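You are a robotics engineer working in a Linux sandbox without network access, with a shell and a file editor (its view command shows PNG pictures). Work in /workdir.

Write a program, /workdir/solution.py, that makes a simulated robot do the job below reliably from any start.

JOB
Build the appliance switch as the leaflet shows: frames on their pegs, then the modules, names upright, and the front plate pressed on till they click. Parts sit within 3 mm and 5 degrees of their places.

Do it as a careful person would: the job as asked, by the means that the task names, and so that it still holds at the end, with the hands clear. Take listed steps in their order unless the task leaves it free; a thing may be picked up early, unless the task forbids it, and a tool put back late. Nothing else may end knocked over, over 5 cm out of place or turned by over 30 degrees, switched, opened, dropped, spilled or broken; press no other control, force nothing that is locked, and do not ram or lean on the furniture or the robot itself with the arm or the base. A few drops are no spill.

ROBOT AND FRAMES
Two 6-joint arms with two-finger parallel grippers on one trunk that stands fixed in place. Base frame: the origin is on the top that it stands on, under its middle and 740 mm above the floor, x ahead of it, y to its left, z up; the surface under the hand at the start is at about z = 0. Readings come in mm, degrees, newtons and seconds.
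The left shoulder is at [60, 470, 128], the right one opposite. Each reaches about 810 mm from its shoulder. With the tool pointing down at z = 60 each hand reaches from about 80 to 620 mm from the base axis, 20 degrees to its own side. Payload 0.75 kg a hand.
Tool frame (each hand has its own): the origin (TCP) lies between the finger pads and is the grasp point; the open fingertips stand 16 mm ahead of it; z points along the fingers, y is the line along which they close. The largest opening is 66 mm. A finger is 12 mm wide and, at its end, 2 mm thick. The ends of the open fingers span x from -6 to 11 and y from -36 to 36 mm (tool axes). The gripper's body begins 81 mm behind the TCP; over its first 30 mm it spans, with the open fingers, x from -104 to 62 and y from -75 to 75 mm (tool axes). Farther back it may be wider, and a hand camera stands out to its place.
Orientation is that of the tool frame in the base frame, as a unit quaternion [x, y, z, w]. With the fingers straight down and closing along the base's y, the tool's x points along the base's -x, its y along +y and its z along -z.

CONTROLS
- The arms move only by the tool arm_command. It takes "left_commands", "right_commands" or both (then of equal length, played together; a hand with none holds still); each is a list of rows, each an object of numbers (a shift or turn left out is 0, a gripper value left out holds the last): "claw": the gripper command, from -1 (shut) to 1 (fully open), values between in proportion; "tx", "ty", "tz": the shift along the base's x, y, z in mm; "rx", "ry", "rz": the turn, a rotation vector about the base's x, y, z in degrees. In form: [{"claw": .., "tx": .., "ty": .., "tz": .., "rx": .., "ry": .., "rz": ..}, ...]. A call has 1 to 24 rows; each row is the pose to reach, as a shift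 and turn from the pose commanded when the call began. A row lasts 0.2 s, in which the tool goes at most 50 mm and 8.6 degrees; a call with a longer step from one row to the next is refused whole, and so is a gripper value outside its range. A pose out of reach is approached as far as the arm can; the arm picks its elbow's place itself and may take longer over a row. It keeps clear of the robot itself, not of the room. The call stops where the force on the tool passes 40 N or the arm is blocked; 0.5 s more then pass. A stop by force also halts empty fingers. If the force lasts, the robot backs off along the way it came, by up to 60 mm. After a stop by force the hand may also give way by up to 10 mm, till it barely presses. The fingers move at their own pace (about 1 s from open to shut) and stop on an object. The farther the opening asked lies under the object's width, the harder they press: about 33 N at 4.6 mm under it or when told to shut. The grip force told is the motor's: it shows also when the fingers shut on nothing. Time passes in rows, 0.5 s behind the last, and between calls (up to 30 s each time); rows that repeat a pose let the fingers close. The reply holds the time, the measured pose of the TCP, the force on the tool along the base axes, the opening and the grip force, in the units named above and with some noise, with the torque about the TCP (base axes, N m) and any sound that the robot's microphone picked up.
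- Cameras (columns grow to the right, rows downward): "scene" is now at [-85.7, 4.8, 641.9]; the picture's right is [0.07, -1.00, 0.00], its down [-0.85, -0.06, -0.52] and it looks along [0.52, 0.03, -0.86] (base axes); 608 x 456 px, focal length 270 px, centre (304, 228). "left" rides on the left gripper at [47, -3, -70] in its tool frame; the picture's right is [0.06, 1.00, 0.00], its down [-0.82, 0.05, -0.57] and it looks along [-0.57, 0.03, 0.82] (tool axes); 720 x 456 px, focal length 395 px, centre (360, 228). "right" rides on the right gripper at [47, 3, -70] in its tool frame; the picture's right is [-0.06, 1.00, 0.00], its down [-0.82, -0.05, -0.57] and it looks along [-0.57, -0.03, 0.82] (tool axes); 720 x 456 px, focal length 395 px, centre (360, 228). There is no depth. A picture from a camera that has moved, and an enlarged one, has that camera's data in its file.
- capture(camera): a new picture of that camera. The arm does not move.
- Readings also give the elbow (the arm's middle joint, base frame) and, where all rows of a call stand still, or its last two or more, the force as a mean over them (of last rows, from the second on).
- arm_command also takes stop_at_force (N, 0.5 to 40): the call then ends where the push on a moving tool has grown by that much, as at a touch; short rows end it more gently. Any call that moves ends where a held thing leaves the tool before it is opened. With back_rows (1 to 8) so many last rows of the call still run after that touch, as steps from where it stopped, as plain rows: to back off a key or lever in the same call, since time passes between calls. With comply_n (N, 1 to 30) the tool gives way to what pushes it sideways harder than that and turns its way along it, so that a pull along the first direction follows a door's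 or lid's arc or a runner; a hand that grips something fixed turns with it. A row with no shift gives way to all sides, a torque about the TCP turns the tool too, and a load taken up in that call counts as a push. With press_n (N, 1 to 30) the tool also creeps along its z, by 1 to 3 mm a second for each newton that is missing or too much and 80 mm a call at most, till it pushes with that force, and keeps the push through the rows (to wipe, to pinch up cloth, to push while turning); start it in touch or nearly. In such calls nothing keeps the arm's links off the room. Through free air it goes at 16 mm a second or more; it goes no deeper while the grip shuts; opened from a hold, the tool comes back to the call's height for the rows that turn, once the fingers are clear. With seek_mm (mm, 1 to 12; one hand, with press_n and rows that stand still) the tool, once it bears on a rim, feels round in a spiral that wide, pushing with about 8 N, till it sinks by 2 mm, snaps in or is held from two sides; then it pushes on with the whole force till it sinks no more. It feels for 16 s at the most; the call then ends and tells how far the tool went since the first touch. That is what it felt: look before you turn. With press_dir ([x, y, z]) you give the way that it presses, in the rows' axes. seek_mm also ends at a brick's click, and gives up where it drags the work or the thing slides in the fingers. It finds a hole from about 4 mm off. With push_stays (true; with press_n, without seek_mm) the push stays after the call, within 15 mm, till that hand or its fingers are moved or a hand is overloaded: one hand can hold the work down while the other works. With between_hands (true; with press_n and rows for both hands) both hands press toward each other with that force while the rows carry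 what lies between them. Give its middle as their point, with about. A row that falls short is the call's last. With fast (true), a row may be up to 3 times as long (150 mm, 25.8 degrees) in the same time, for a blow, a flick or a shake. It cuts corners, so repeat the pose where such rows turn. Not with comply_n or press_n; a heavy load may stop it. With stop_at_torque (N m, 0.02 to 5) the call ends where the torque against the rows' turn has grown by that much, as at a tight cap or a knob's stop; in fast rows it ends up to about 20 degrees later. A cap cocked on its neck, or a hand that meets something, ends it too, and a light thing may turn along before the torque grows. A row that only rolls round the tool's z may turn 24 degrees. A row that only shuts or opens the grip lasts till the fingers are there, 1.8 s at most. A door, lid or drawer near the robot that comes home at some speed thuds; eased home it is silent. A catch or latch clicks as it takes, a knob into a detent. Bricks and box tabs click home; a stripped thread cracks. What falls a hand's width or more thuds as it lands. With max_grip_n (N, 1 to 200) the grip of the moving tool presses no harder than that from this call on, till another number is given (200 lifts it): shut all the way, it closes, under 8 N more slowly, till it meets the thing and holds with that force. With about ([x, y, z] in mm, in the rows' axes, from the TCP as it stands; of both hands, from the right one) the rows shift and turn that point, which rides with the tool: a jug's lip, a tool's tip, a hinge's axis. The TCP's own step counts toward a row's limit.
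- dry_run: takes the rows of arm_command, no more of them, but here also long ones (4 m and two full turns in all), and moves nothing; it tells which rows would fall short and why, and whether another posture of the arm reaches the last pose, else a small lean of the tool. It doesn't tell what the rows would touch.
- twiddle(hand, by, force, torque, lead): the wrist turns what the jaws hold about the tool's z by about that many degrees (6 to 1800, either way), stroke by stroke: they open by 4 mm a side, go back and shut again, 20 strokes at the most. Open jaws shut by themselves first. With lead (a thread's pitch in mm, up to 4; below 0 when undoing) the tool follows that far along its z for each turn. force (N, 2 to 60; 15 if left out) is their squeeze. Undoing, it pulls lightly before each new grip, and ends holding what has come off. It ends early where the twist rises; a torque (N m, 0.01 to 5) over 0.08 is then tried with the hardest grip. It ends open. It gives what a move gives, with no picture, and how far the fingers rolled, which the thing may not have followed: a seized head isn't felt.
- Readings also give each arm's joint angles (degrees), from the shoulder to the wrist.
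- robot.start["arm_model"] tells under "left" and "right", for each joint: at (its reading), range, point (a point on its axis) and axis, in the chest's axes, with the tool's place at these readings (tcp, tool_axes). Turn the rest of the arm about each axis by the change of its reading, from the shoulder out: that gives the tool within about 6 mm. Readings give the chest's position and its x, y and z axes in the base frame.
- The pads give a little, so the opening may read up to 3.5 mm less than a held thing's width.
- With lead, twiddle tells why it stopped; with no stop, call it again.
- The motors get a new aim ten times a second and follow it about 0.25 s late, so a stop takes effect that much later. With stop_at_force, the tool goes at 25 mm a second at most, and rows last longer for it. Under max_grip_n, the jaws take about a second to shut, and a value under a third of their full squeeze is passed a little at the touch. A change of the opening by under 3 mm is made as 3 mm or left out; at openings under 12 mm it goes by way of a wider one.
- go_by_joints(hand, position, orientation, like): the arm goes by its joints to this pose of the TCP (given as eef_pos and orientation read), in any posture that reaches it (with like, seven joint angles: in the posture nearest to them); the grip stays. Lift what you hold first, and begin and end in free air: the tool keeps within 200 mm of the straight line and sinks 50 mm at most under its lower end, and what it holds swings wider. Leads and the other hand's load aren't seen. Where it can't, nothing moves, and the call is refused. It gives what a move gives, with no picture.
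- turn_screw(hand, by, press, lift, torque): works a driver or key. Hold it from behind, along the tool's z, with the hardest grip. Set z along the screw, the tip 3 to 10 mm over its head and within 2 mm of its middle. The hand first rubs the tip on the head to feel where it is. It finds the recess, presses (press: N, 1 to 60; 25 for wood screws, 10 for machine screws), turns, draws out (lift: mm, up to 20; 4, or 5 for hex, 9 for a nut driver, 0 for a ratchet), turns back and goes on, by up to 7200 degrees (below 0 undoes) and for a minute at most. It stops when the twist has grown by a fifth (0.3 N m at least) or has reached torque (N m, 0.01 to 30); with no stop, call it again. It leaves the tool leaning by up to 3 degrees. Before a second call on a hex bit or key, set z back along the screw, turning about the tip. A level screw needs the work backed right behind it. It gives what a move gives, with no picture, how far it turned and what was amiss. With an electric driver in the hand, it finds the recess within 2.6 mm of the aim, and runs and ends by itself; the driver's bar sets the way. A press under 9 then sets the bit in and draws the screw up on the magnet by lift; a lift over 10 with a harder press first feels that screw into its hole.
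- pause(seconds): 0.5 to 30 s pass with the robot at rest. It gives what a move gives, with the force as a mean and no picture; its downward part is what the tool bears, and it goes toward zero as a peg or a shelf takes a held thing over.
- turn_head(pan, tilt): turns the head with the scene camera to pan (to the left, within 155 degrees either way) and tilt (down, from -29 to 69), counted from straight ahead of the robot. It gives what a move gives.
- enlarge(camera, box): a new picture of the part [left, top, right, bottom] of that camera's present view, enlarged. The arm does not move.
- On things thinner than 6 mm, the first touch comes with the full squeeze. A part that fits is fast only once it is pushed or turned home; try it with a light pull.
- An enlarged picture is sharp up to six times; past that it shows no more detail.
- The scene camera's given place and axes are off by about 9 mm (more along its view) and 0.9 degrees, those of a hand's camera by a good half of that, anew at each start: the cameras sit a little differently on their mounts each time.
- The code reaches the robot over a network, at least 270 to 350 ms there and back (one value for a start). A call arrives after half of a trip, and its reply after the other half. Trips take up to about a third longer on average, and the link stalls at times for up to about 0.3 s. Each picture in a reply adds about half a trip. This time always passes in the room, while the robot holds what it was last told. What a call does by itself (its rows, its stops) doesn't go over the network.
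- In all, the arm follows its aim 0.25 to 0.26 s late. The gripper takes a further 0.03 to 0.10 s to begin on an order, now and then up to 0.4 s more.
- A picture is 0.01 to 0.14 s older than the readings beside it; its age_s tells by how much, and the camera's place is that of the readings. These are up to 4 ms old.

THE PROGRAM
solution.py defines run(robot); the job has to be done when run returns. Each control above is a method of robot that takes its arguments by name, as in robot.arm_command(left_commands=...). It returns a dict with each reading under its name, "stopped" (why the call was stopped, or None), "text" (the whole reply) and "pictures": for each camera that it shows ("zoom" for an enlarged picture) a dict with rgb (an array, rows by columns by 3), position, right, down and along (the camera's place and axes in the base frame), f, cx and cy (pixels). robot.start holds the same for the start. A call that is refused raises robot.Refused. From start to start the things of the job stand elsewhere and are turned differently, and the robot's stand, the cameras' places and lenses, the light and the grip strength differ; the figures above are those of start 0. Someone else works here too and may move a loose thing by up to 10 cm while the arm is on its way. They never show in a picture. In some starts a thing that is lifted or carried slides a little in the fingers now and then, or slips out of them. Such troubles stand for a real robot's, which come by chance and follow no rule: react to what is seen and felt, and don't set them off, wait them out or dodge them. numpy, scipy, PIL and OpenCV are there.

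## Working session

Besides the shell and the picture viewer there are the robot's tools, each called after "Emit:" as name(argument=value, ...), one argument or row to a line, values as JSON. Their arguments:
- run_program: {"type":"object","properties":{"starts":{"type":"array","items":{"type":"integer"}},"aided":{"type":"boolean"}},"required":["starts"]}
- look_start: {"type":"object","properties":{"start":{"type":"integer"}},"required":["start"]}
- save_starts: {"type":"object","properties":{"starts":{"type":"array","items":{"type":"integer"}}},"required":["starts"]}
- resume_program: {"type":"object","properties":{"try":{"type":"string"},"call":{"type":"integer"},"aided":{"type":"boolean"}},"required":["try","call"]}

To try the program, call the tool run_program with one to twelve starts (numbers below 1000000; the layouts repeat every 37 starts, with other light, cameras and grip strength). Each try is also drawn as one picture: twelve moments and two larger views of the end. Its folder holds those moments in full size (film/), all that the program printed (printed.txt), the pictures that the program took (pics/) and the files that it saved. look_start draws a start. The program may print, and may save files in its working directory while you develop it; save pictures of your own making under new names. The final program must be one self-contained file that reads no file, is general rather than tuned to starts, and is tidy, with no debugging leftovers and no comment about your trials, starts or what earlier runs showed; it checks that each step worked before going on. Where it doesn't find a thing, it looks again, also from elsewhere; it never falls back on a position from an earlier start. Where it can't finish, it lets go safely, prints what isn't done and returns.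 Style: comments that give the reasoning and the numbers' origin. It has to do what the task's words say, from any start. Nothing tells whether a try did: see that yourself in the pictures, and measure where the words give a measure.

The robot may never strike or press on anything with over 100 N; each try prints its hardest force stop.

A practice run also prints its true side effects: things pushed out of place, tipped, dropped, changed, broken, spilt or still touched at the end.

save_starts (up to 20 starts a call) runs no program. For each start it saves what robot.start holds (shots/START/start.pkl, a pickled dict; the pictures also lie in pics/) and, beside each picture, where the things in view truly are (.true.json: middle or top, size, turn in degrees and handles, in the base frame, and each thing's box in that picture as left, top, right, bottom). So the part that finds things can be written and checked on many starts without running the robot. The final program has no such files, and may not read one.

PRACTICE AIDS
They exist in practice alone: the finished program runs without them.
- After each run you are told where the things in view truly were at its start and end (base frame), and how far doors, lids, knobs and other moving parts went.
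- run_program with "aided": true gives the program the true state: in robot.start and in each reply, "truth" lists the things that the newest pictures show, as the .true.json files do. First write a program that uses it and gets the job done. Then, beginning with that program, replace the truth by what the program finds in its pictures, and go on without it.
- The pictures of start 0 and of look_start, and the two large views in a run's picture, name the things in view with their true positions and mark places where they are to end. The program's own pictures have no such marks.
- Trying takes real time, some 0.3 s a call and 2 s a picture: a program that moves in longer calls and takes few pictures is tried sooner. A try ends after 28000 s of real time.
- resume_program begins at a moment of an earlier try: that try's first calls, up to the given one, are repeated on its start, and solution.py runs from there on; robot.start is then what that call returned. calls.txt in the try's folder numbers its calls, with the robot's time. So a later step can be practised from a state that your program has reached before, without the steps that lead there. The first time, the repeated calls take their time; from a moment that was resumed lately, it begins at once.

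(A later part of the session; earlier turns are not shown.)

View /workdir/w/m0.png

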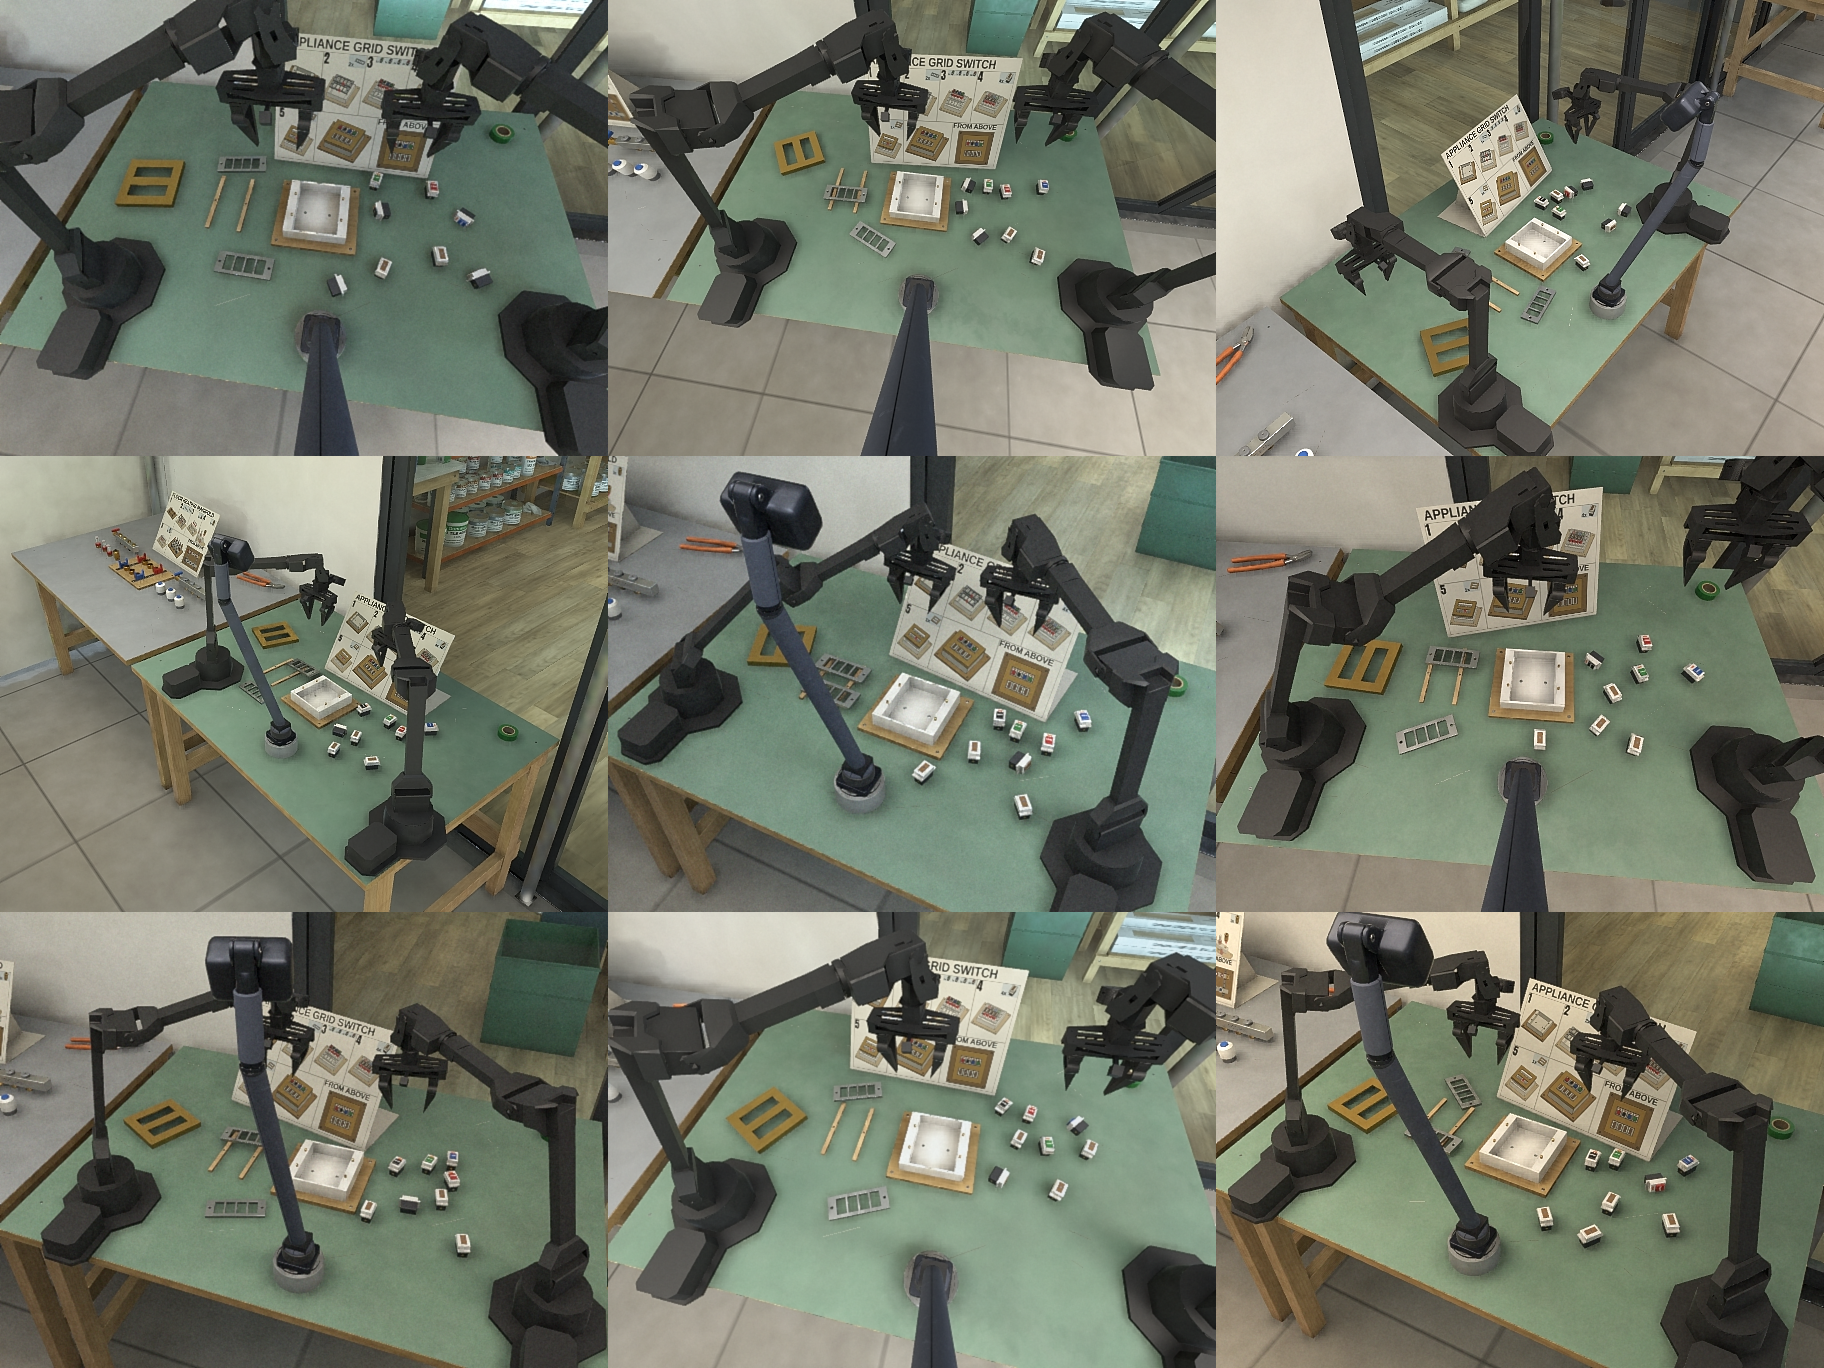

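View /workdir/w/m1.png

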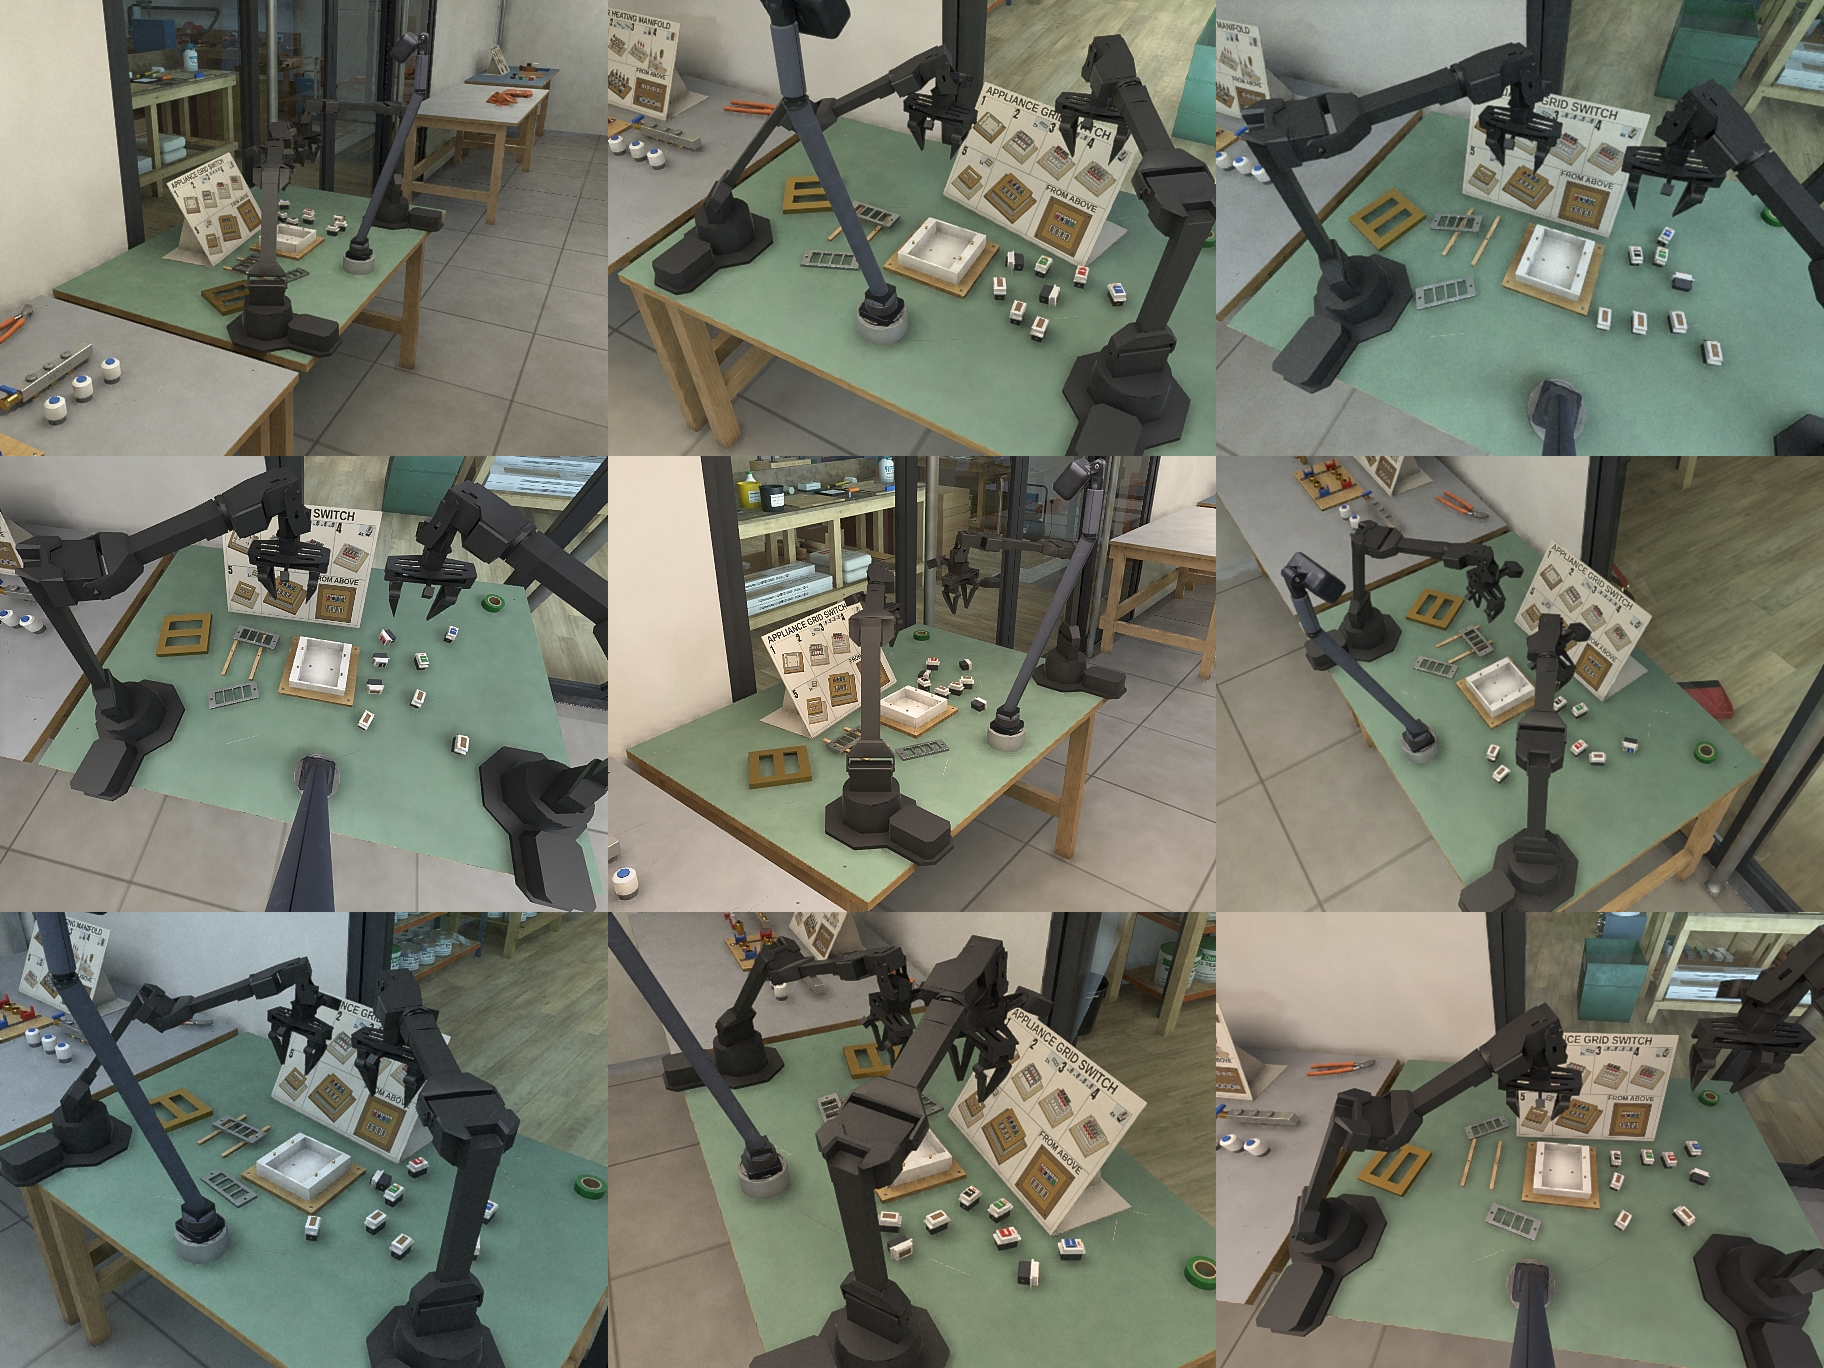

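```bash
cd /workdir; python3 -c "
import pickle,numpy as np
from scipy.spatial.transform import Rotation as R
np.set_printoptions(precision=2,suppress=True,linewidth=200)
for s in range(37):
    d=pickle.load(open(f'shots/{s}/start.pkl','rb'))
    p=d['pictures']['scene']
    out=[]
    for h in ('left','right'):
        q=d['pictures'][h]; Rt=R.from_quat(d[h+'_orientation']).as_matrix()
        out.append((np.round(Rt.T@(q['position']-d[h+'_eef_pos'])), Rt.T@q['along'], q['f'], q['rgb'].shape[:2]))
    print(s,np.round(p['position']),p['f'],p['rgb'].shape[:2],d.get('head pan, tilt'),d['chest position'],d['arm_model']['left']['point'][1],d['arm_model']['right']['point'][1],out[0],out[1][2])
"
```

```text
0 [-86.   5. 642.] 269.8 (456, 608) [3.8, 58.9] [-0.1, 0.0, 128.0] [60.0, 470.0, 0.0] [60.0, -470.0, 0.0] (array([ 48.,  -4., -71.]), array([-0.57,  0.04,  0.82]), 395.2, (456, 720)) 395.2
1 [-90.  10. 638.] 301.2 (456, 608) [8.4, 61.7] [-0.1, 0.0, 128.0] [60.0, 470.0, 0.0] [60.0, -470.0, 0.0] (array([ 48.,  -2., -71.]), array([-0.57,  0.03,  0.82]), 395.2, (456, 720)) 395.2
2 [-94.   8. 635.] 231.5 (456, 608) [7.2, 64.8] [0.2, -0.1, 128.1] [60.0, 470.0, 0.0] [60.0, -470.0, 0.0] (array([ 47.,  -3., -71.]), array([-0.57,  0.03,  0.82]), 395.2, (456, 720)) 395.2
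3 [-542. 1068. 1341.] 626.4 (456, 608) None [-0.1, 0.1, 128.0] [60.0, 470.0, 0.0] [60.0, -470.0, 0.0] (array([ 46.,  -3., -71.]), array([-0.57,  0.03,  0.82]), 395.2, (456, 720)) 395.2
4 [ -869. -1176.  1304.] 626.4 (456, 608) None [-0.1, -0.1, 128.0] [60.0, 470.0, 0.0] [60.0, -470.0, 0.0] (array([ 48.,  -2., -70.]), array([-0.57,  0.03,  0.82]), 395.2, (456, 720)) 395.2
5 [-643. -431. 1029.] 626.4 (456, 608) None [-0.1, 0.2, 128.0] [60.0, 470.0, 0.0] [60.0, -470.0, 0.0] (array([ 47.,  -2., -71.]), array([-0.57,  0.03,  0.82]), 395.2, (456, 720)) 395.2
6 [-90.   4. 638.] 288.5 (456, 608) [3.7, 62.2] [-0.1, 0.1, 128.1] [60.0, 470.0, 0.0] [60.0, -470.0, 0.0] (array([ 47.,  -3., -70.]), array([-0.57,  0.04,  0.82]), 395.2, (456, 720)) 395.2
7 [-774. -280.  974.] 626.4 (456, 608) None [-0.2, -0.0, 128.0] [60.0, 470.0, 0.0] [60.0, -470.0, 0.0] (array([ 47.,  -3., -71.]), array([-0.57,  0.03,  0.82]), 395.2, (456, 720)) 395.2
8 [-86.  16. 643.] 297.4 (456, 608) [11.8, 58.3] [0.0, 0.1, 128.1] [60.0, 470.0, 0.0] [60.0, -470.0, 0.0] (array([ 48.,  -3., -70.]), array([-0.57,  0.03,  0.82]), 395.2, (456, 720)) 395.2
9 [-610. -423.  991.] 626.4 (456, 608) None [0.0, 0.0, 127.7] [60.0, 470.0, 0.0] [60.0, -470.0, 0.0] (array([ 47.,  -3., -71.]), array([-0.57,  0.03,  0.82]), 395.2, (456, 720)) 395.2
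10 [-671. 1716.  847.] 626.4 (456, 608) None [0.2, 0.0, 128.0] [60.0, 470.0, 0.0] [60.0, -470.0, 0.0] (array([ 48.,  -3., -71.]), array([-0.58,  0.04,  0.82]), 395.2, (456, 720)) 395.2
11 [-726. -501.  940.] 626.4 (456, 608) None [-0.1, -0.0, 128.1] [60.0, 470.0, 0.0] [60.0, -470.0, 0.0] (array([ 48.,  -2., -71.]), array([-0.57,  0.03,  0.82]), 395.2, (456, 720)) 395.2
12 [-85.  29. 649.] 310.5 (456, 608) [21.0, 53.8] [-0.0, -0.1, 128.0] [60.0, 470.0, 0.0] [60.0, -470.0, 0.0] (array([ 47.,  -3., -71.]), array([-0.57,  0.03,  0.82]), 395.2, (456, 720)) 395.2
13 [-91.  14. 638.] 263.3 (456, 608) [11.3, 62.2] [-0.0, -0.2, 128.0] [60.0, 470.0, 0.0] [60.0, -470.0, 0.0] (array([ 47.,  -2., -71.]), array([-0.57,  0.04,  0.82]), 395.2, (456, 720)) 395.2
14 [-697. 1297.  860.] 626.4 (456, 608) None [-0.0, -0.0, 128.0] [60.0, 470.0, 0.0] [60.0, -470.0, 0.0] (array([ 47.,  -4., -71.]), array([-0.57,  0.03,  0.82]), 395.2, (456, 720)) 395.2
15 [-301. -959. 1486.] 626.4 (456, 608) None [-0.0, 0.0, 128.1] [60.0, 470.0, 0.0] [60.0, -470.0, 0.0] (array([ 48.,  -3., -71.]), array([-0.57,  0.03,  0.82]), 395.2, (456, 720)) 395.2
16 [-546. -714.  844.] 626.4 (456, 608) None [0.1, 0.0, 127.9] [60.0, 470.0, 0.0] [60.0, -470.0, 0.0] (array([ 47.,  -3., -71.]), array([-0.57,  0.03,  0.82]), 395.2, (456, 720)) 395.2
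17 [-137. -994.  872.] 626.4 (456, 608) None [0.0, -0.1, 127.9] [60.0, 470.0, 0.0] [60.0, -470.0, 0.0] (array([ 47.,  -3., -71.]), array([-0.57,  0.03,  0.82]), 395.2, (456, 720)) 395.2
18 [-79.   9. 650.] 264.6 (456, 608) [6.1, 53.2] [0.2, 0.0, 128.2] [60.0, 470.0, 0.0] [60.0, -470.0, 0.0] (array([ 47.,  -3., -71.]), array([-0.57,  0.04,  0.82]), 395.2, (456, 720)) 395.2
19 [-698. 1317.  818.] 626.4 (456, 608) None [-0.1, 0.0, 128.0] [60.0, 470.0, 0.0] [60.0, -470.0, 0.0] (array([ 47.,  -4., -71.]), array([-0.57,  0.03,  0.82]), 395.2, (456, 720)) 395.2
20 [ -659. -1472.  1399.] 626.4 (456, 608) None [-0.0, -0.1, 128.1] [60.0, 470.0, 0.0] [60.0, -470.0, 0.0] (array([ 48.,  -3., -71.]), array([-0.57,  0.03,  0.82]), 395.2, (456, 720)) 395.2
21 [-84.  18. 646.] 235.4 (456, 608) [13.5, 55.7] [-0.0, 0.2, 128.0] [60.0, 470.0, 0.0] [60.0, -470.0, 0.0] (array([ 48.,  -2., -71.]), array([-0.57,  0.03,  0.82]), 395.2, (456, 720)) 395.2
22 [-2302.  2207.  1076.] 626.4 (456, 608) None [0.1, 0.0, 127.8] [60.0, 470.0, 0.0] [60.0, -470.0, 0.0] (array([ 48.,  -4., -71.]), array([-0.57,  0.04,  0.82]), 395.2, (456, 720)) 395.2
23 [-1613. -2066.  1468.] 626.4 (456, 608) None [0.1, -0.0, 128.0] [60.0, 470.0, 0.0] [60.0, -470.0, 0.0] (array([ 47.,  -3., -71.]), array([-0.57,  0.03,  0.82]), 395.2, (456, 720)) 395.2
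24 [-611. -571.  835.] 626.4 (456, 608) None [-0.0, -0.1, 128.1] [60.0, 470.0, 0.0] [60.0, -470.0, 0.0] (array([ 47.,  -3., -71.]), array([-0.57,  0.03,  0.82]), 395.2, (456, 720)) 395.2
25 [ -302. -1698.  1138.] 626.4 (456, 608) None [0.1, -0.0, 128.1] [60.0, 470.0, 0.0] [60.0, -470.0, 0.0] (array([ 47.,  -2., -71.]), array([-0.57,  0.03,  0.82]), 395.2, (456, 720)) 395.2
26 [-651. -567.  970.] 626.4 (456, 608) None [-0.0, -0.0, 128.3] [60.0, 470.0, 0.0] [60.0, -470.0, 0.0] (array([ 48.,  -3., -71.]), array([-0.57,  0.04,  0.82]), 395.2, (456, 720)) 395.2
27 [-577. 1268. 1013.] 626.4 (456, 608) None [0.0, -0.3, 128.0] [60.0, 470.0, 0.0] [60.0, -470.0, 0.0] (array([ 48.,  -3., -71.]), array([-0.57,  0.03,  0.82]), 395.2, (456, 720)) 395.2
28 [-464. 1314. 1286.] 626.4 (456, 608) None [0.0, -0.1, 127.9] [60.0, 470.0, 0.0] [60.0, -470.0, 0.0] (array([ 47.,  -3., -71.]), array([-0.57,  0.04,  0.82]), 395.2, (456, 720)) 395.2
29 [-760. -925.  895.] 626.4 (456, 608) None [-0.0, -0.0, 128.2] [60.0, 470.0, 0.0] [60.0, -470.0, 0.0] (array([ 47.,  -3., -71.]), array([-0.57,  0.03,  0.82]), 395.2, (456, 720)) 395.2
30 [-1233.  1632.   865.] 626.4 (456, 608) None [-0.1, -0.1, 128.0] [60.0, 470.0, 0.0] [60.0, -470.0, 0.0] (array([ 48.,  -4., -71.]), array([-0.57,  0.03,  0.82]), 395.2, (456, 720)) 395.2
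31 [-78.  16. 652.] 251.2 (456, 608) [10.7, 51.4] [-0.0, -0.2, 128.0] [60.0, 470.0, 0.0] [60.0, -470.0, 0.0] (array([ 48.,  -3., -71.]), array([-0.57,  0.04,  0.82]), 395.2, (456, 720)) 395.2
32 [-92.  13. 638.] 253.3 (456, 608) [10.6, 62.5] [-0.1, -0.0, 128.1] [60.0, 470.0, 0.0] [60.0, -470.0, 0.0] (array([ 48.,  -3., -71.]), array([-0.57,  0.04,  0.82]), 395.2, (456, 720)) 395.2
33 [-644. -847. 1273.] 626.4 (456, 608) None [0.1, 0.0, 128.0] [60.0, 470.0, 0.0] [60.0, -470.0, 0.0] (array([ 47.,  -3., -71.]), array([-0.57,  0.03,  0.82]), 395.2, (456, 720)) 395.2
34 [-552. -580.  993.] 626.4 (456, 608) None [0.1, -0.0, 128.0] [60.0, 470.0, 0.0] [60.0, -470.0, 0.0] (array([ 48.,  -3., -70.]), array([-0.57,  0.03,  0.82]), 395.2, (456, 720)) 395.2
35 [-100.   -7.  630.] 228.3 (456, 608) [-6.6, 68.8] [-0.0, -0.3, 127.8] [60.0, 470.0, 0.0] [60.0, -470.0, 0.0] (array([ 47.,  -2., -71.]), array([-0.57,  0.04,  0.82]), 395.2, (456, 720)) 395.2
36 [-546. 1476.  792.] 626.4 (456, 608) None [-0.0, -0.1, 128.0] [60.0, 470.0, 0.0] [60.0, -470.0, 0.0] (array([ 47.,  -2., -71.]), array([-0.57,  0.04,  0.82]), 395.2, (456, 720)) 395.2
```

```bash
cd /workdir; cat > solution.py <<'EOF'
import numpy as np, pickle
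from scipy.spatial.transform import Rotation as Rot
def rows(d, rv=(0,0,0), n=None, claw=None):
    d=np.array(d,float); rv=np.array(rv,float)
    n=n or int(max(np.ceil(np.linalg.norm(d)/40),np.ceil(np.linalg.norm(rv)/8),1))
    out=[]
    for i in range(1,n+1):
        r=dict(zip(("tx","ty","tz","rx","ry","rz"),map(float,np.r_[d,rv]*i/n)))
        if claw is not None: r["claw"]=claw
        out.append(r)
    return out
def run(robot):
    s=robot.start
    print(s.get("truth"))
    r=robot.arm_command(left_commands=rows([-40,330,60],n=10),right_commands=rows([-60,-100,0],n=10))
    print(r["text"]); print(r.keys(), r["pictures"].keys())
    for box in ([210,50,390,185],[215,62,300,126],[295,62,385,129],[215,120,305,187],[295,120,385,187],[290,195,390,270]):
        r=robot.enlarge(camera="scene",box=box)
        z=r["pictures"]["zoom"]; print(z["rgb"].shape,{k:v for k,v in z.items() if k!="rgb"})
    print(r["text"]); print(r.get("truth"))
EOF
```

```text
(no output)
```

Emit:
run_program(
  starts=[0],
  aided=true,
)

```text
start 0: the program ran to its end; ended at 6 s after 7 calls; force stops 0; side effects: none; picture: runs/004_start0/film.png
truly, at the start (base frame, mm): grid frame middle [153.0, 73.0, 4.0], turned -92.0 degrees; grid frame middle [376.0, 179.0, 12.0], turned -93.0 degrees; red switch module middle [445.0, -231.0, 20.0], turned -48.0 degrees; fuse module middle [153.0, -220.0, 18.0], turned -103.0 degrees; black switch module middle [352.0, -193.0, 20.0], turned -92.0 degrees; fuse module middle [311.0, -260.0, 18.0], turned -48.0 degrees; blue switch module middle [454.0, -378.0, 20.0], turned -98.0 degrees; fuse module middle [297.0, -326.0, 18.0], turned -82.0 degrees; green switch module middle [453.0, -288.0, 20.0], turned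 -80.0 degrees; fuse module middle [261.0, -399.0, 18.0], turned -78.0 degrees; brass front plate middle [281.0, 399.0, 8.0], turned 30.0 degrees; grid switch leaflet middle [587.0, 53.0, 133.0], turned -79.0 degrees
truly, at the end (base frame, mm): grid frame middle [153.0, 73.0, 4.0], turned -92.0 degrees; grid frame middle [376.0, 179.0, 12.0], turned -93.0 degrees; red switch module middle [445.0, -231.0, 20.0], turned -48.0 degrees; fuse module middle [153.0, -220.0, 18.0], turned -103.0 degrees; black switch module middle [352.0, -193.0, 20.0], turned -92.0 degrees; fuse module middle [311.0, -260.0, 18.0], turned -48.0 degrees; blue switch module middle [454.0, -378.0, 20.0], turned -98.0 degrees; fuse module middle [297.0, -326.0, 18.0], turned -82.0 degrees; green switch module middle [453.0, -288.0, 20.0], turned -80.0 degrees; fuse module middle [261.0, -399.0, 18.0], turned -78.0 degrees; brass front plate middle [281.0, 399.0, 8.0], turned 30.0 degrees
0.0654, -0.9979,  0.    ]), 'down': array([-0.8546, -0.056 , -0.5163]), 'along': array([ 0.5152,  0.0338, -0.8564]), 'f': 1822.5, 'cx': 60.8, 'cy': 1123.1, 'age_s': 0.082}
(456, 608, 3) {'position': array([-85.7,   4.8, 641.9]), 'right': array([ 0.0654, -0.9979,  0.    ]), 'down': array([-0.8546, -0.056 , -0.5163]), 'along': array([ 0.5152,  0.0338, -0.8564]), 'f': 1822.5, 'cx': 601.2, 'cy': 731.3, 'age_s': 0.074}
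(456, 608, 3) {'position': array([-85.7,   4.8, 641.9]), 'right': array([ 0.0654, -0.9979,  0.    ]), 'down': array([-0.8546, -0.056 , -0.5163]), 'along': array([ 0.5152,  0.0338, -0.8564]), 'f': 1822.5, 'cx': 60.8, 'cy': 731.3, 'age_s': 0.08}
(456, 608, 3) {'position': array([-85.7,   4.8, 641.9]), 'right': array([ 0.0654, -0.9979,  0.    ]), 'down': array([-0.8546, -0.056 , -0.5163]), 'along': array([ 0.5152,  0.0338, -0.8564]), 'f': 1640.2, 'cx': 85.1, 'cy': 200.6, 'age_s': 0.083}
6.08 times; it has an f, cx and cy of its own
[{'name': 'grid frame', 'centre': [153.0, 73.0, 4.0], 'size': [132.0, 52.0, 8.0], 'yaw': -92.0, 'tilt': 0, 'foot_top_z': [0.0, 8.0]}, {'name': 'grid frame', 'centre': [376.0, 179.0, 12.0], 'size': [132.0, 52.0, 8.0], 'yaw': -93.0, 'tilt': 0, 'foot_top_z': [8.0, 16.0]}, {'name': 'red switch module', 'centre': [445.0, -231.0, 20.0], 'size': [24.0, 45.0, 39.0], 'yaw': -48.0, 'tilt': 0, 'foot_top_z': [0.0, 39.0]}, {'name': 'fuse module', 'centre': [153.0, -220.0, 18.0], 'size': [24.0, 45.0, 37.0], 'yaw': -103.0, 'tilt': 0, 'foot_top_z': [0.0, 37.0]}, {'name': 'black switch module', 'centre': [352.0, -193.0, 20.0], 'size': [24.0, 45.0, 39.0], 'yaw': -92.0, 'tilt': 0, 'foot_top_z': [0.0, 39.0]}, {'name': 'fuse module', 'centre': [311.0, -260.0, 18.0], 'size': [24.0, 45.0, 37.0], 'yaw': -48.0, 'tilt': 0, 'foot_top_z': [0.0, 37.0]}, {'name': 'blue switch module', 'centre': [454.0, -378.0, 20.0], 'size': [24.0, 45.0, 39.0], 'yaw': -98.0, 'tilt': 0, 'foot_top_z': [0.0, 39.0]}, {'name': 'fuse module', 'centre': [297.0, -326.0, 18.0], 'size': [24.0, 45.0, 37.0], 'yaw': -82.0, 'tilt': 0, 'foot_top_z': [0.0, 37.0]}, {'name': 'green switch module', 'centre': [453.0, -288.0, 20.0], 'size': [24.0, 45.0, 39.0], 'yaw': -80.0, 'tilt': 0, 'foot_top_z': [0.0, 39.0]},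 {'name': 'fuse module', 'centre': [261.0, -399.0, 18.0], 'size': [24.0, 45.0, 37.0], 'yaw': -78.0, 'tilt': 0, 'foot_top_z': [0.0, 37.0]}, {'name': 'brass front plate', 'centre': [281.0, 399.0, 8.0], 'size': [146.0, 146.0, 15.0], 'yaw': 30.0, 'tilt': 0, 'foot_top_z': [0.0, 15.0]}]
```

```bash
cd /workdir; ls runs/004_start0 runs/004_start0/pics; cat runs/004_start0/calls.txt | cut -c1-300; sed -n 2,30p runs/004_start0/printed.txt | cut -c1-600; python3 -c "
import cv2,numpy as np,glob
f=sorted(glob.glob('runs/004_start0/pics/*zoom*.png'));print(f)
ims=[cv2.imread(x) for x in f]
cv2.imwrite('w/a.png',np.vstack([np.hstack([ims[1],ims[2],ims[0]]),np.hstack([ims[3],ims[4],ims[5]])]))"
```

```text
runs/004_start0:
calls.txt
film
film.png
pics
printed.txt
solution.py

runs/004_start0/pics:
000_left.json
000_left.png
000_right.json
000_right.png
000_scene.json
000_scene.png
002_zoom.json
002_zoom.png
003_zoom.json
003_zoom.png
004_zoom.json
004_zoom.png
005_zoom.json
005_zoom.png
006_zoom.json
006_zoom.png
008_zoom.json
008_zoom.png
1 2.8 s arm_command
2 3.1 s enlarge
3 3.6 s enlarge
4 4.1 s enlarge
5 4.6 s enlarge
6 5.1 s enlarge
7 5.5 s enlarge
t: 2.8
left_eef_pos: [248.0, 346.4, 295.1]
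left_orientation: [0.003, 1.0, 0.002, -0.004]
left_wrist_force: [3.1, -3.0, 4.0]
left_wrist_torque: [-0.01, -0.06, 0.14]
left_opening: 66.0
left_grasp_force: 0.2
left_joint angles: [33.3, -23.5, 0.0, 100.4, 0.1, 103.7, 32.9]
left_elbow: [6.0, 505.8, 427.0]
right_eef_pos: [273.7, -349.8, 258.1]
right_orientation: [-0.002, 1.0, -0.004, -0.005]
right_wrist_force: [4.8, 4.4, 2.8]
right_wrist_torque: [0.08, -0.05, -0.09]
right_opening: 66.0
right_grasp_force: 0.1
right_joint angles: [29.5, -20.8, 0.0, 105.4, -0.2, 96.2, 29.2]
right_elbow: [15.9, -495.0, 430.0]
left joints allow a turn about the tool's z of: [200.0, -140.0]
right joints allow a turn about the tool's z of: [140.0, -200.0]
chest position: [-0.1, 0.0, 128.0]
chest axes: [[1.0, 0.0, 0.0], [0.0, 1.0, 0.0], [0.0, 0.0, 1.0]]
head pan, tilt: [3.8, 58.9]
dict_keys(['stopped', 'text', 't', 'left_eef_pos', 'left_orientation', 'left_wrist_force', 'left_wrist_torque', 'left_opening', 'left_grasp_force', 'left_joint angles', 'left_elbow', 'right_eef_pos', 'right_orientation', 'right_wrist_force', 'right_wrist_torque', 'right_opening', 'right_grasp_force', 'right_joint angles', 'right_elbow', "left joints allow a turn about the tool's z of", "right joints allow a turn about the tool's z of", 'chest position', 'chest axes', 'head pan, tilt', 'truth', 'pictures']) dict_keys([])
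(456, 608, 3) {'position': array([-85.7,   4.8, 641.9]), 'right': array([ 0.0654, -0.9979,  0.    ]), 'down': array([-0.8546, -0.056 , -0.5163]), 'along': array([ 0.5152,  0.0338, -0.8564]), 'f': 911.2, 'cx': 317.5, 'cy': 601.2, 'age_s': 0.08}
(456, 608, 3) {'position': array([-85.7,   4.8, 641.9]), 'right': array([ 0.0654, -0.9979,  0.    ]), 'down': array([-0.8546, -0.056 , -0.5163]), 'along': array([ 0.5152,  0.0338, -0.8564]), 'f': 1922.1, 'cx': 635.3, 'cy': 1182.8, 'age_s': 0.089}
(456, 608, 3) {'position': array([-85.7,   4.8, 641.9]), 'right': array([ 0.0654, -0.9979,  0.    ]), 'down': array([-0.8546, -0.056 , -0.5163]), 'along': array([ 0.5152,  0.0338, -0.8564]), 'f': 1822.5, 'cx': 60.8, 'cy': 1123.1, 'age_s': 0.082}
(456, 608, 3) {'position': array([-85.7,   4.8, 641.9]), 'right': array([ 0.0654, -0.9979,  0.    ]), 'down': array([-0.8546, -0.056 , -0.5163]), 'along': array([ 0.5152,  0.0338, -0.8564]), 'f': 1822.5, 'cx': 601.2, 'cy': 731.3, 'age_s': 0.074}
(456, 608, 3) {'position': array([-85.7,   4.8, 641.9]), 'right': array([ 0.0654, -0.9979,  0.    ]), 'down': array([-0.8546, -0.056 , -0.5163]), 'along': array([ 0.5152,  0.0338, -0.8564]), 'f': 1822.5, 'cx': 60.8, 'cy': 731.3, 'age_s': 0.08}
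(456, 608, 3) {'position': array([-85.7,   4.8, 641.9]), 'right': array([ 0.0654, -0.9979,  0.    ]), 'down': array([-0.8546, -0.056 , -0.5163]), 'along': array([ 0.5152,  0.0338, -0.8564]), 'f': 1640.2, 'cx': 85.1, 'cy': 200.6, 'age_s': 0.083}
['runs/004_start0/pics/002_zoom.png', 'runs/004_start0/pics/003_zoom.png', 'runs/004_start0/pics/004_zoom.png', 'runs/004_start0/pics/005_zoom.png', 'runs/004_start0/pics/006_zoom.png', 'runs/004_start0/pics/008_zoom.png']
```

View /workdir/w/a.png

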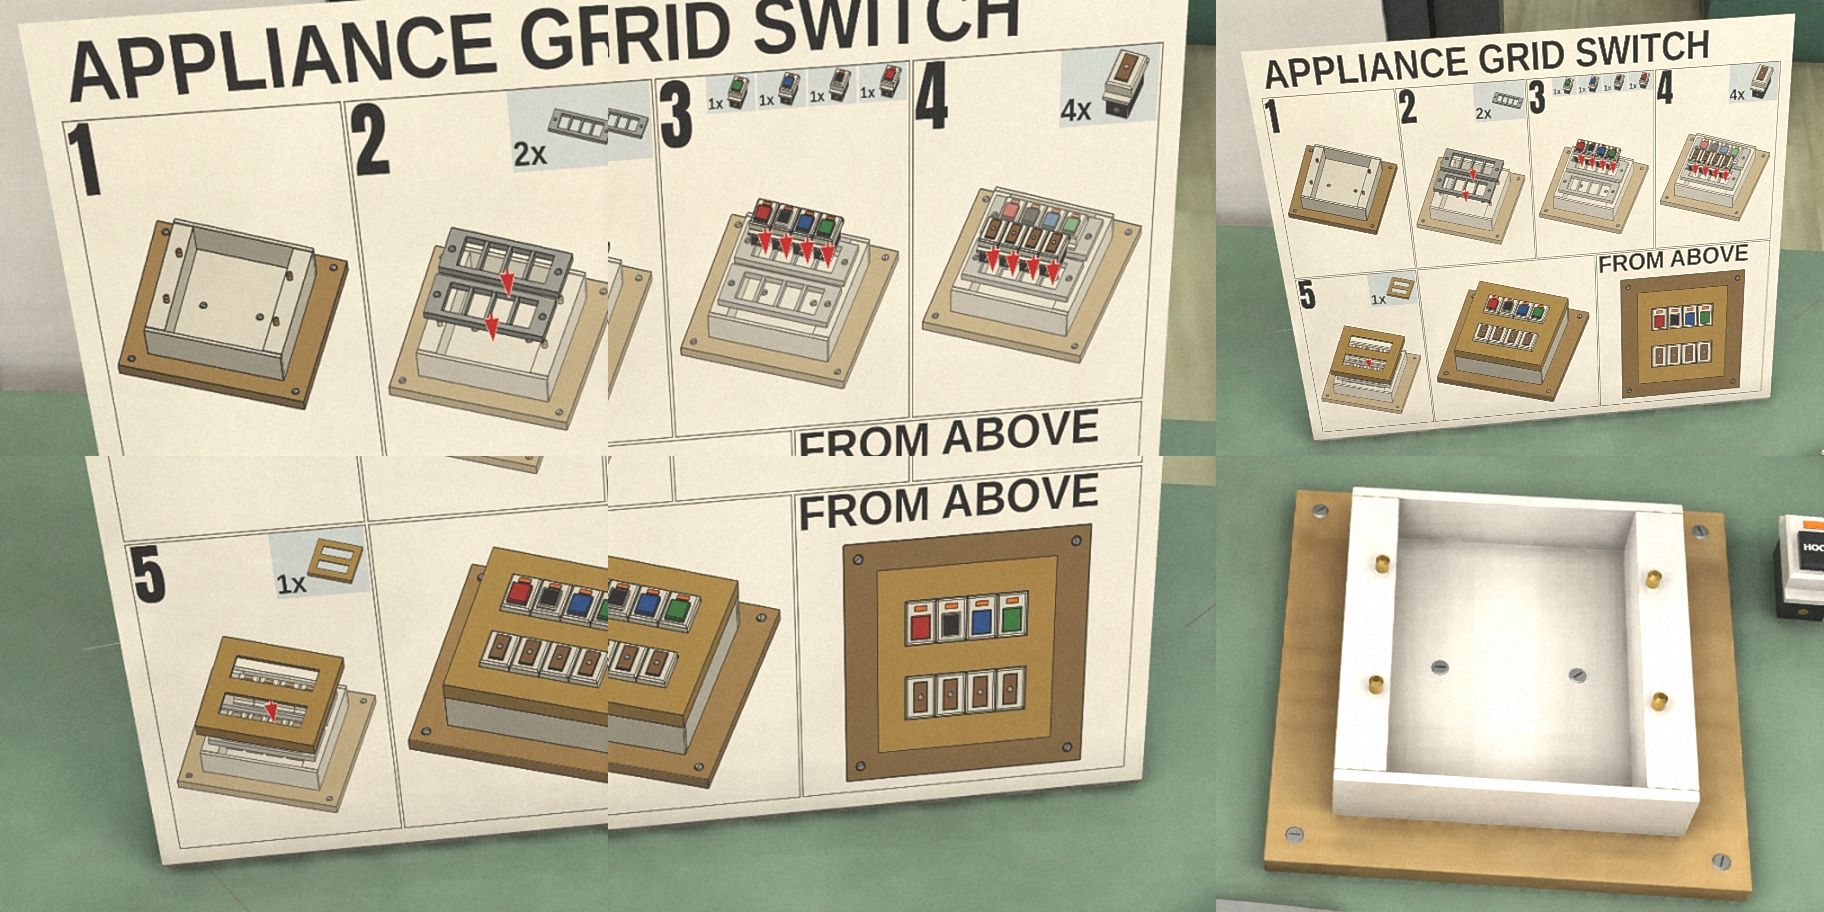

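```bash
cd /workdir; cat > w/leaf.py <<'EOF'
import cv2,numpy as np,json,pickle
tiles=[]
for s in range(37):
    d=pickle.load(open(f'shots/{s}/start.pkl','rb'))
    t=[x for x in json.load(open(f'shots/{s}/pics/000_scene.true.json'))['things'] if 'leaflet' in x['name'] and 'grid' in x['name']][0]
    c=np.array(t['centre']);a=np.radians(t['yaw']); ex=np.array([np.cos(a),np.sin(a),0]); ey=np.array([-np.sin(a),np.cos(a),0])
    up=ey*np.cos(np.radians(62))+np.array([0,0,1])*np.sin(np.radians(62))
    row=[]
    for cam in ('scene','left','right'):
        p=d['pictures'][cam]
        u,v=np.meshgrid(np.arange(-110,210,1.6),np.arange(10,-150,-1.6))
        P=c-ey*25+u[...,None]*ex+v[...,None]*up-p['position']
        z=P@p['along']
        row.append(cv2.remap(p['rgb'][...,::-1].copy(),(P@p['right']/z*p['f']+p['cx']).astype('f4'),(P@p['down']/z*p['f']+p['cy']).astype('f4'),cv2.INTER_CUBIC))
    im=np.hstack(row); cv2.putText(im,str(s),(2,15),0,0.5,(0,0,255),2); tiles.append(im)
tiles=tiles[:36]
cv2.imwrite('w/a.png',np.vstack([np.hstack(tiles[i*3:i*3+3]) for i in range(12)]))
EOF
python3 w/leaf.py
```

```text
(no output)
```

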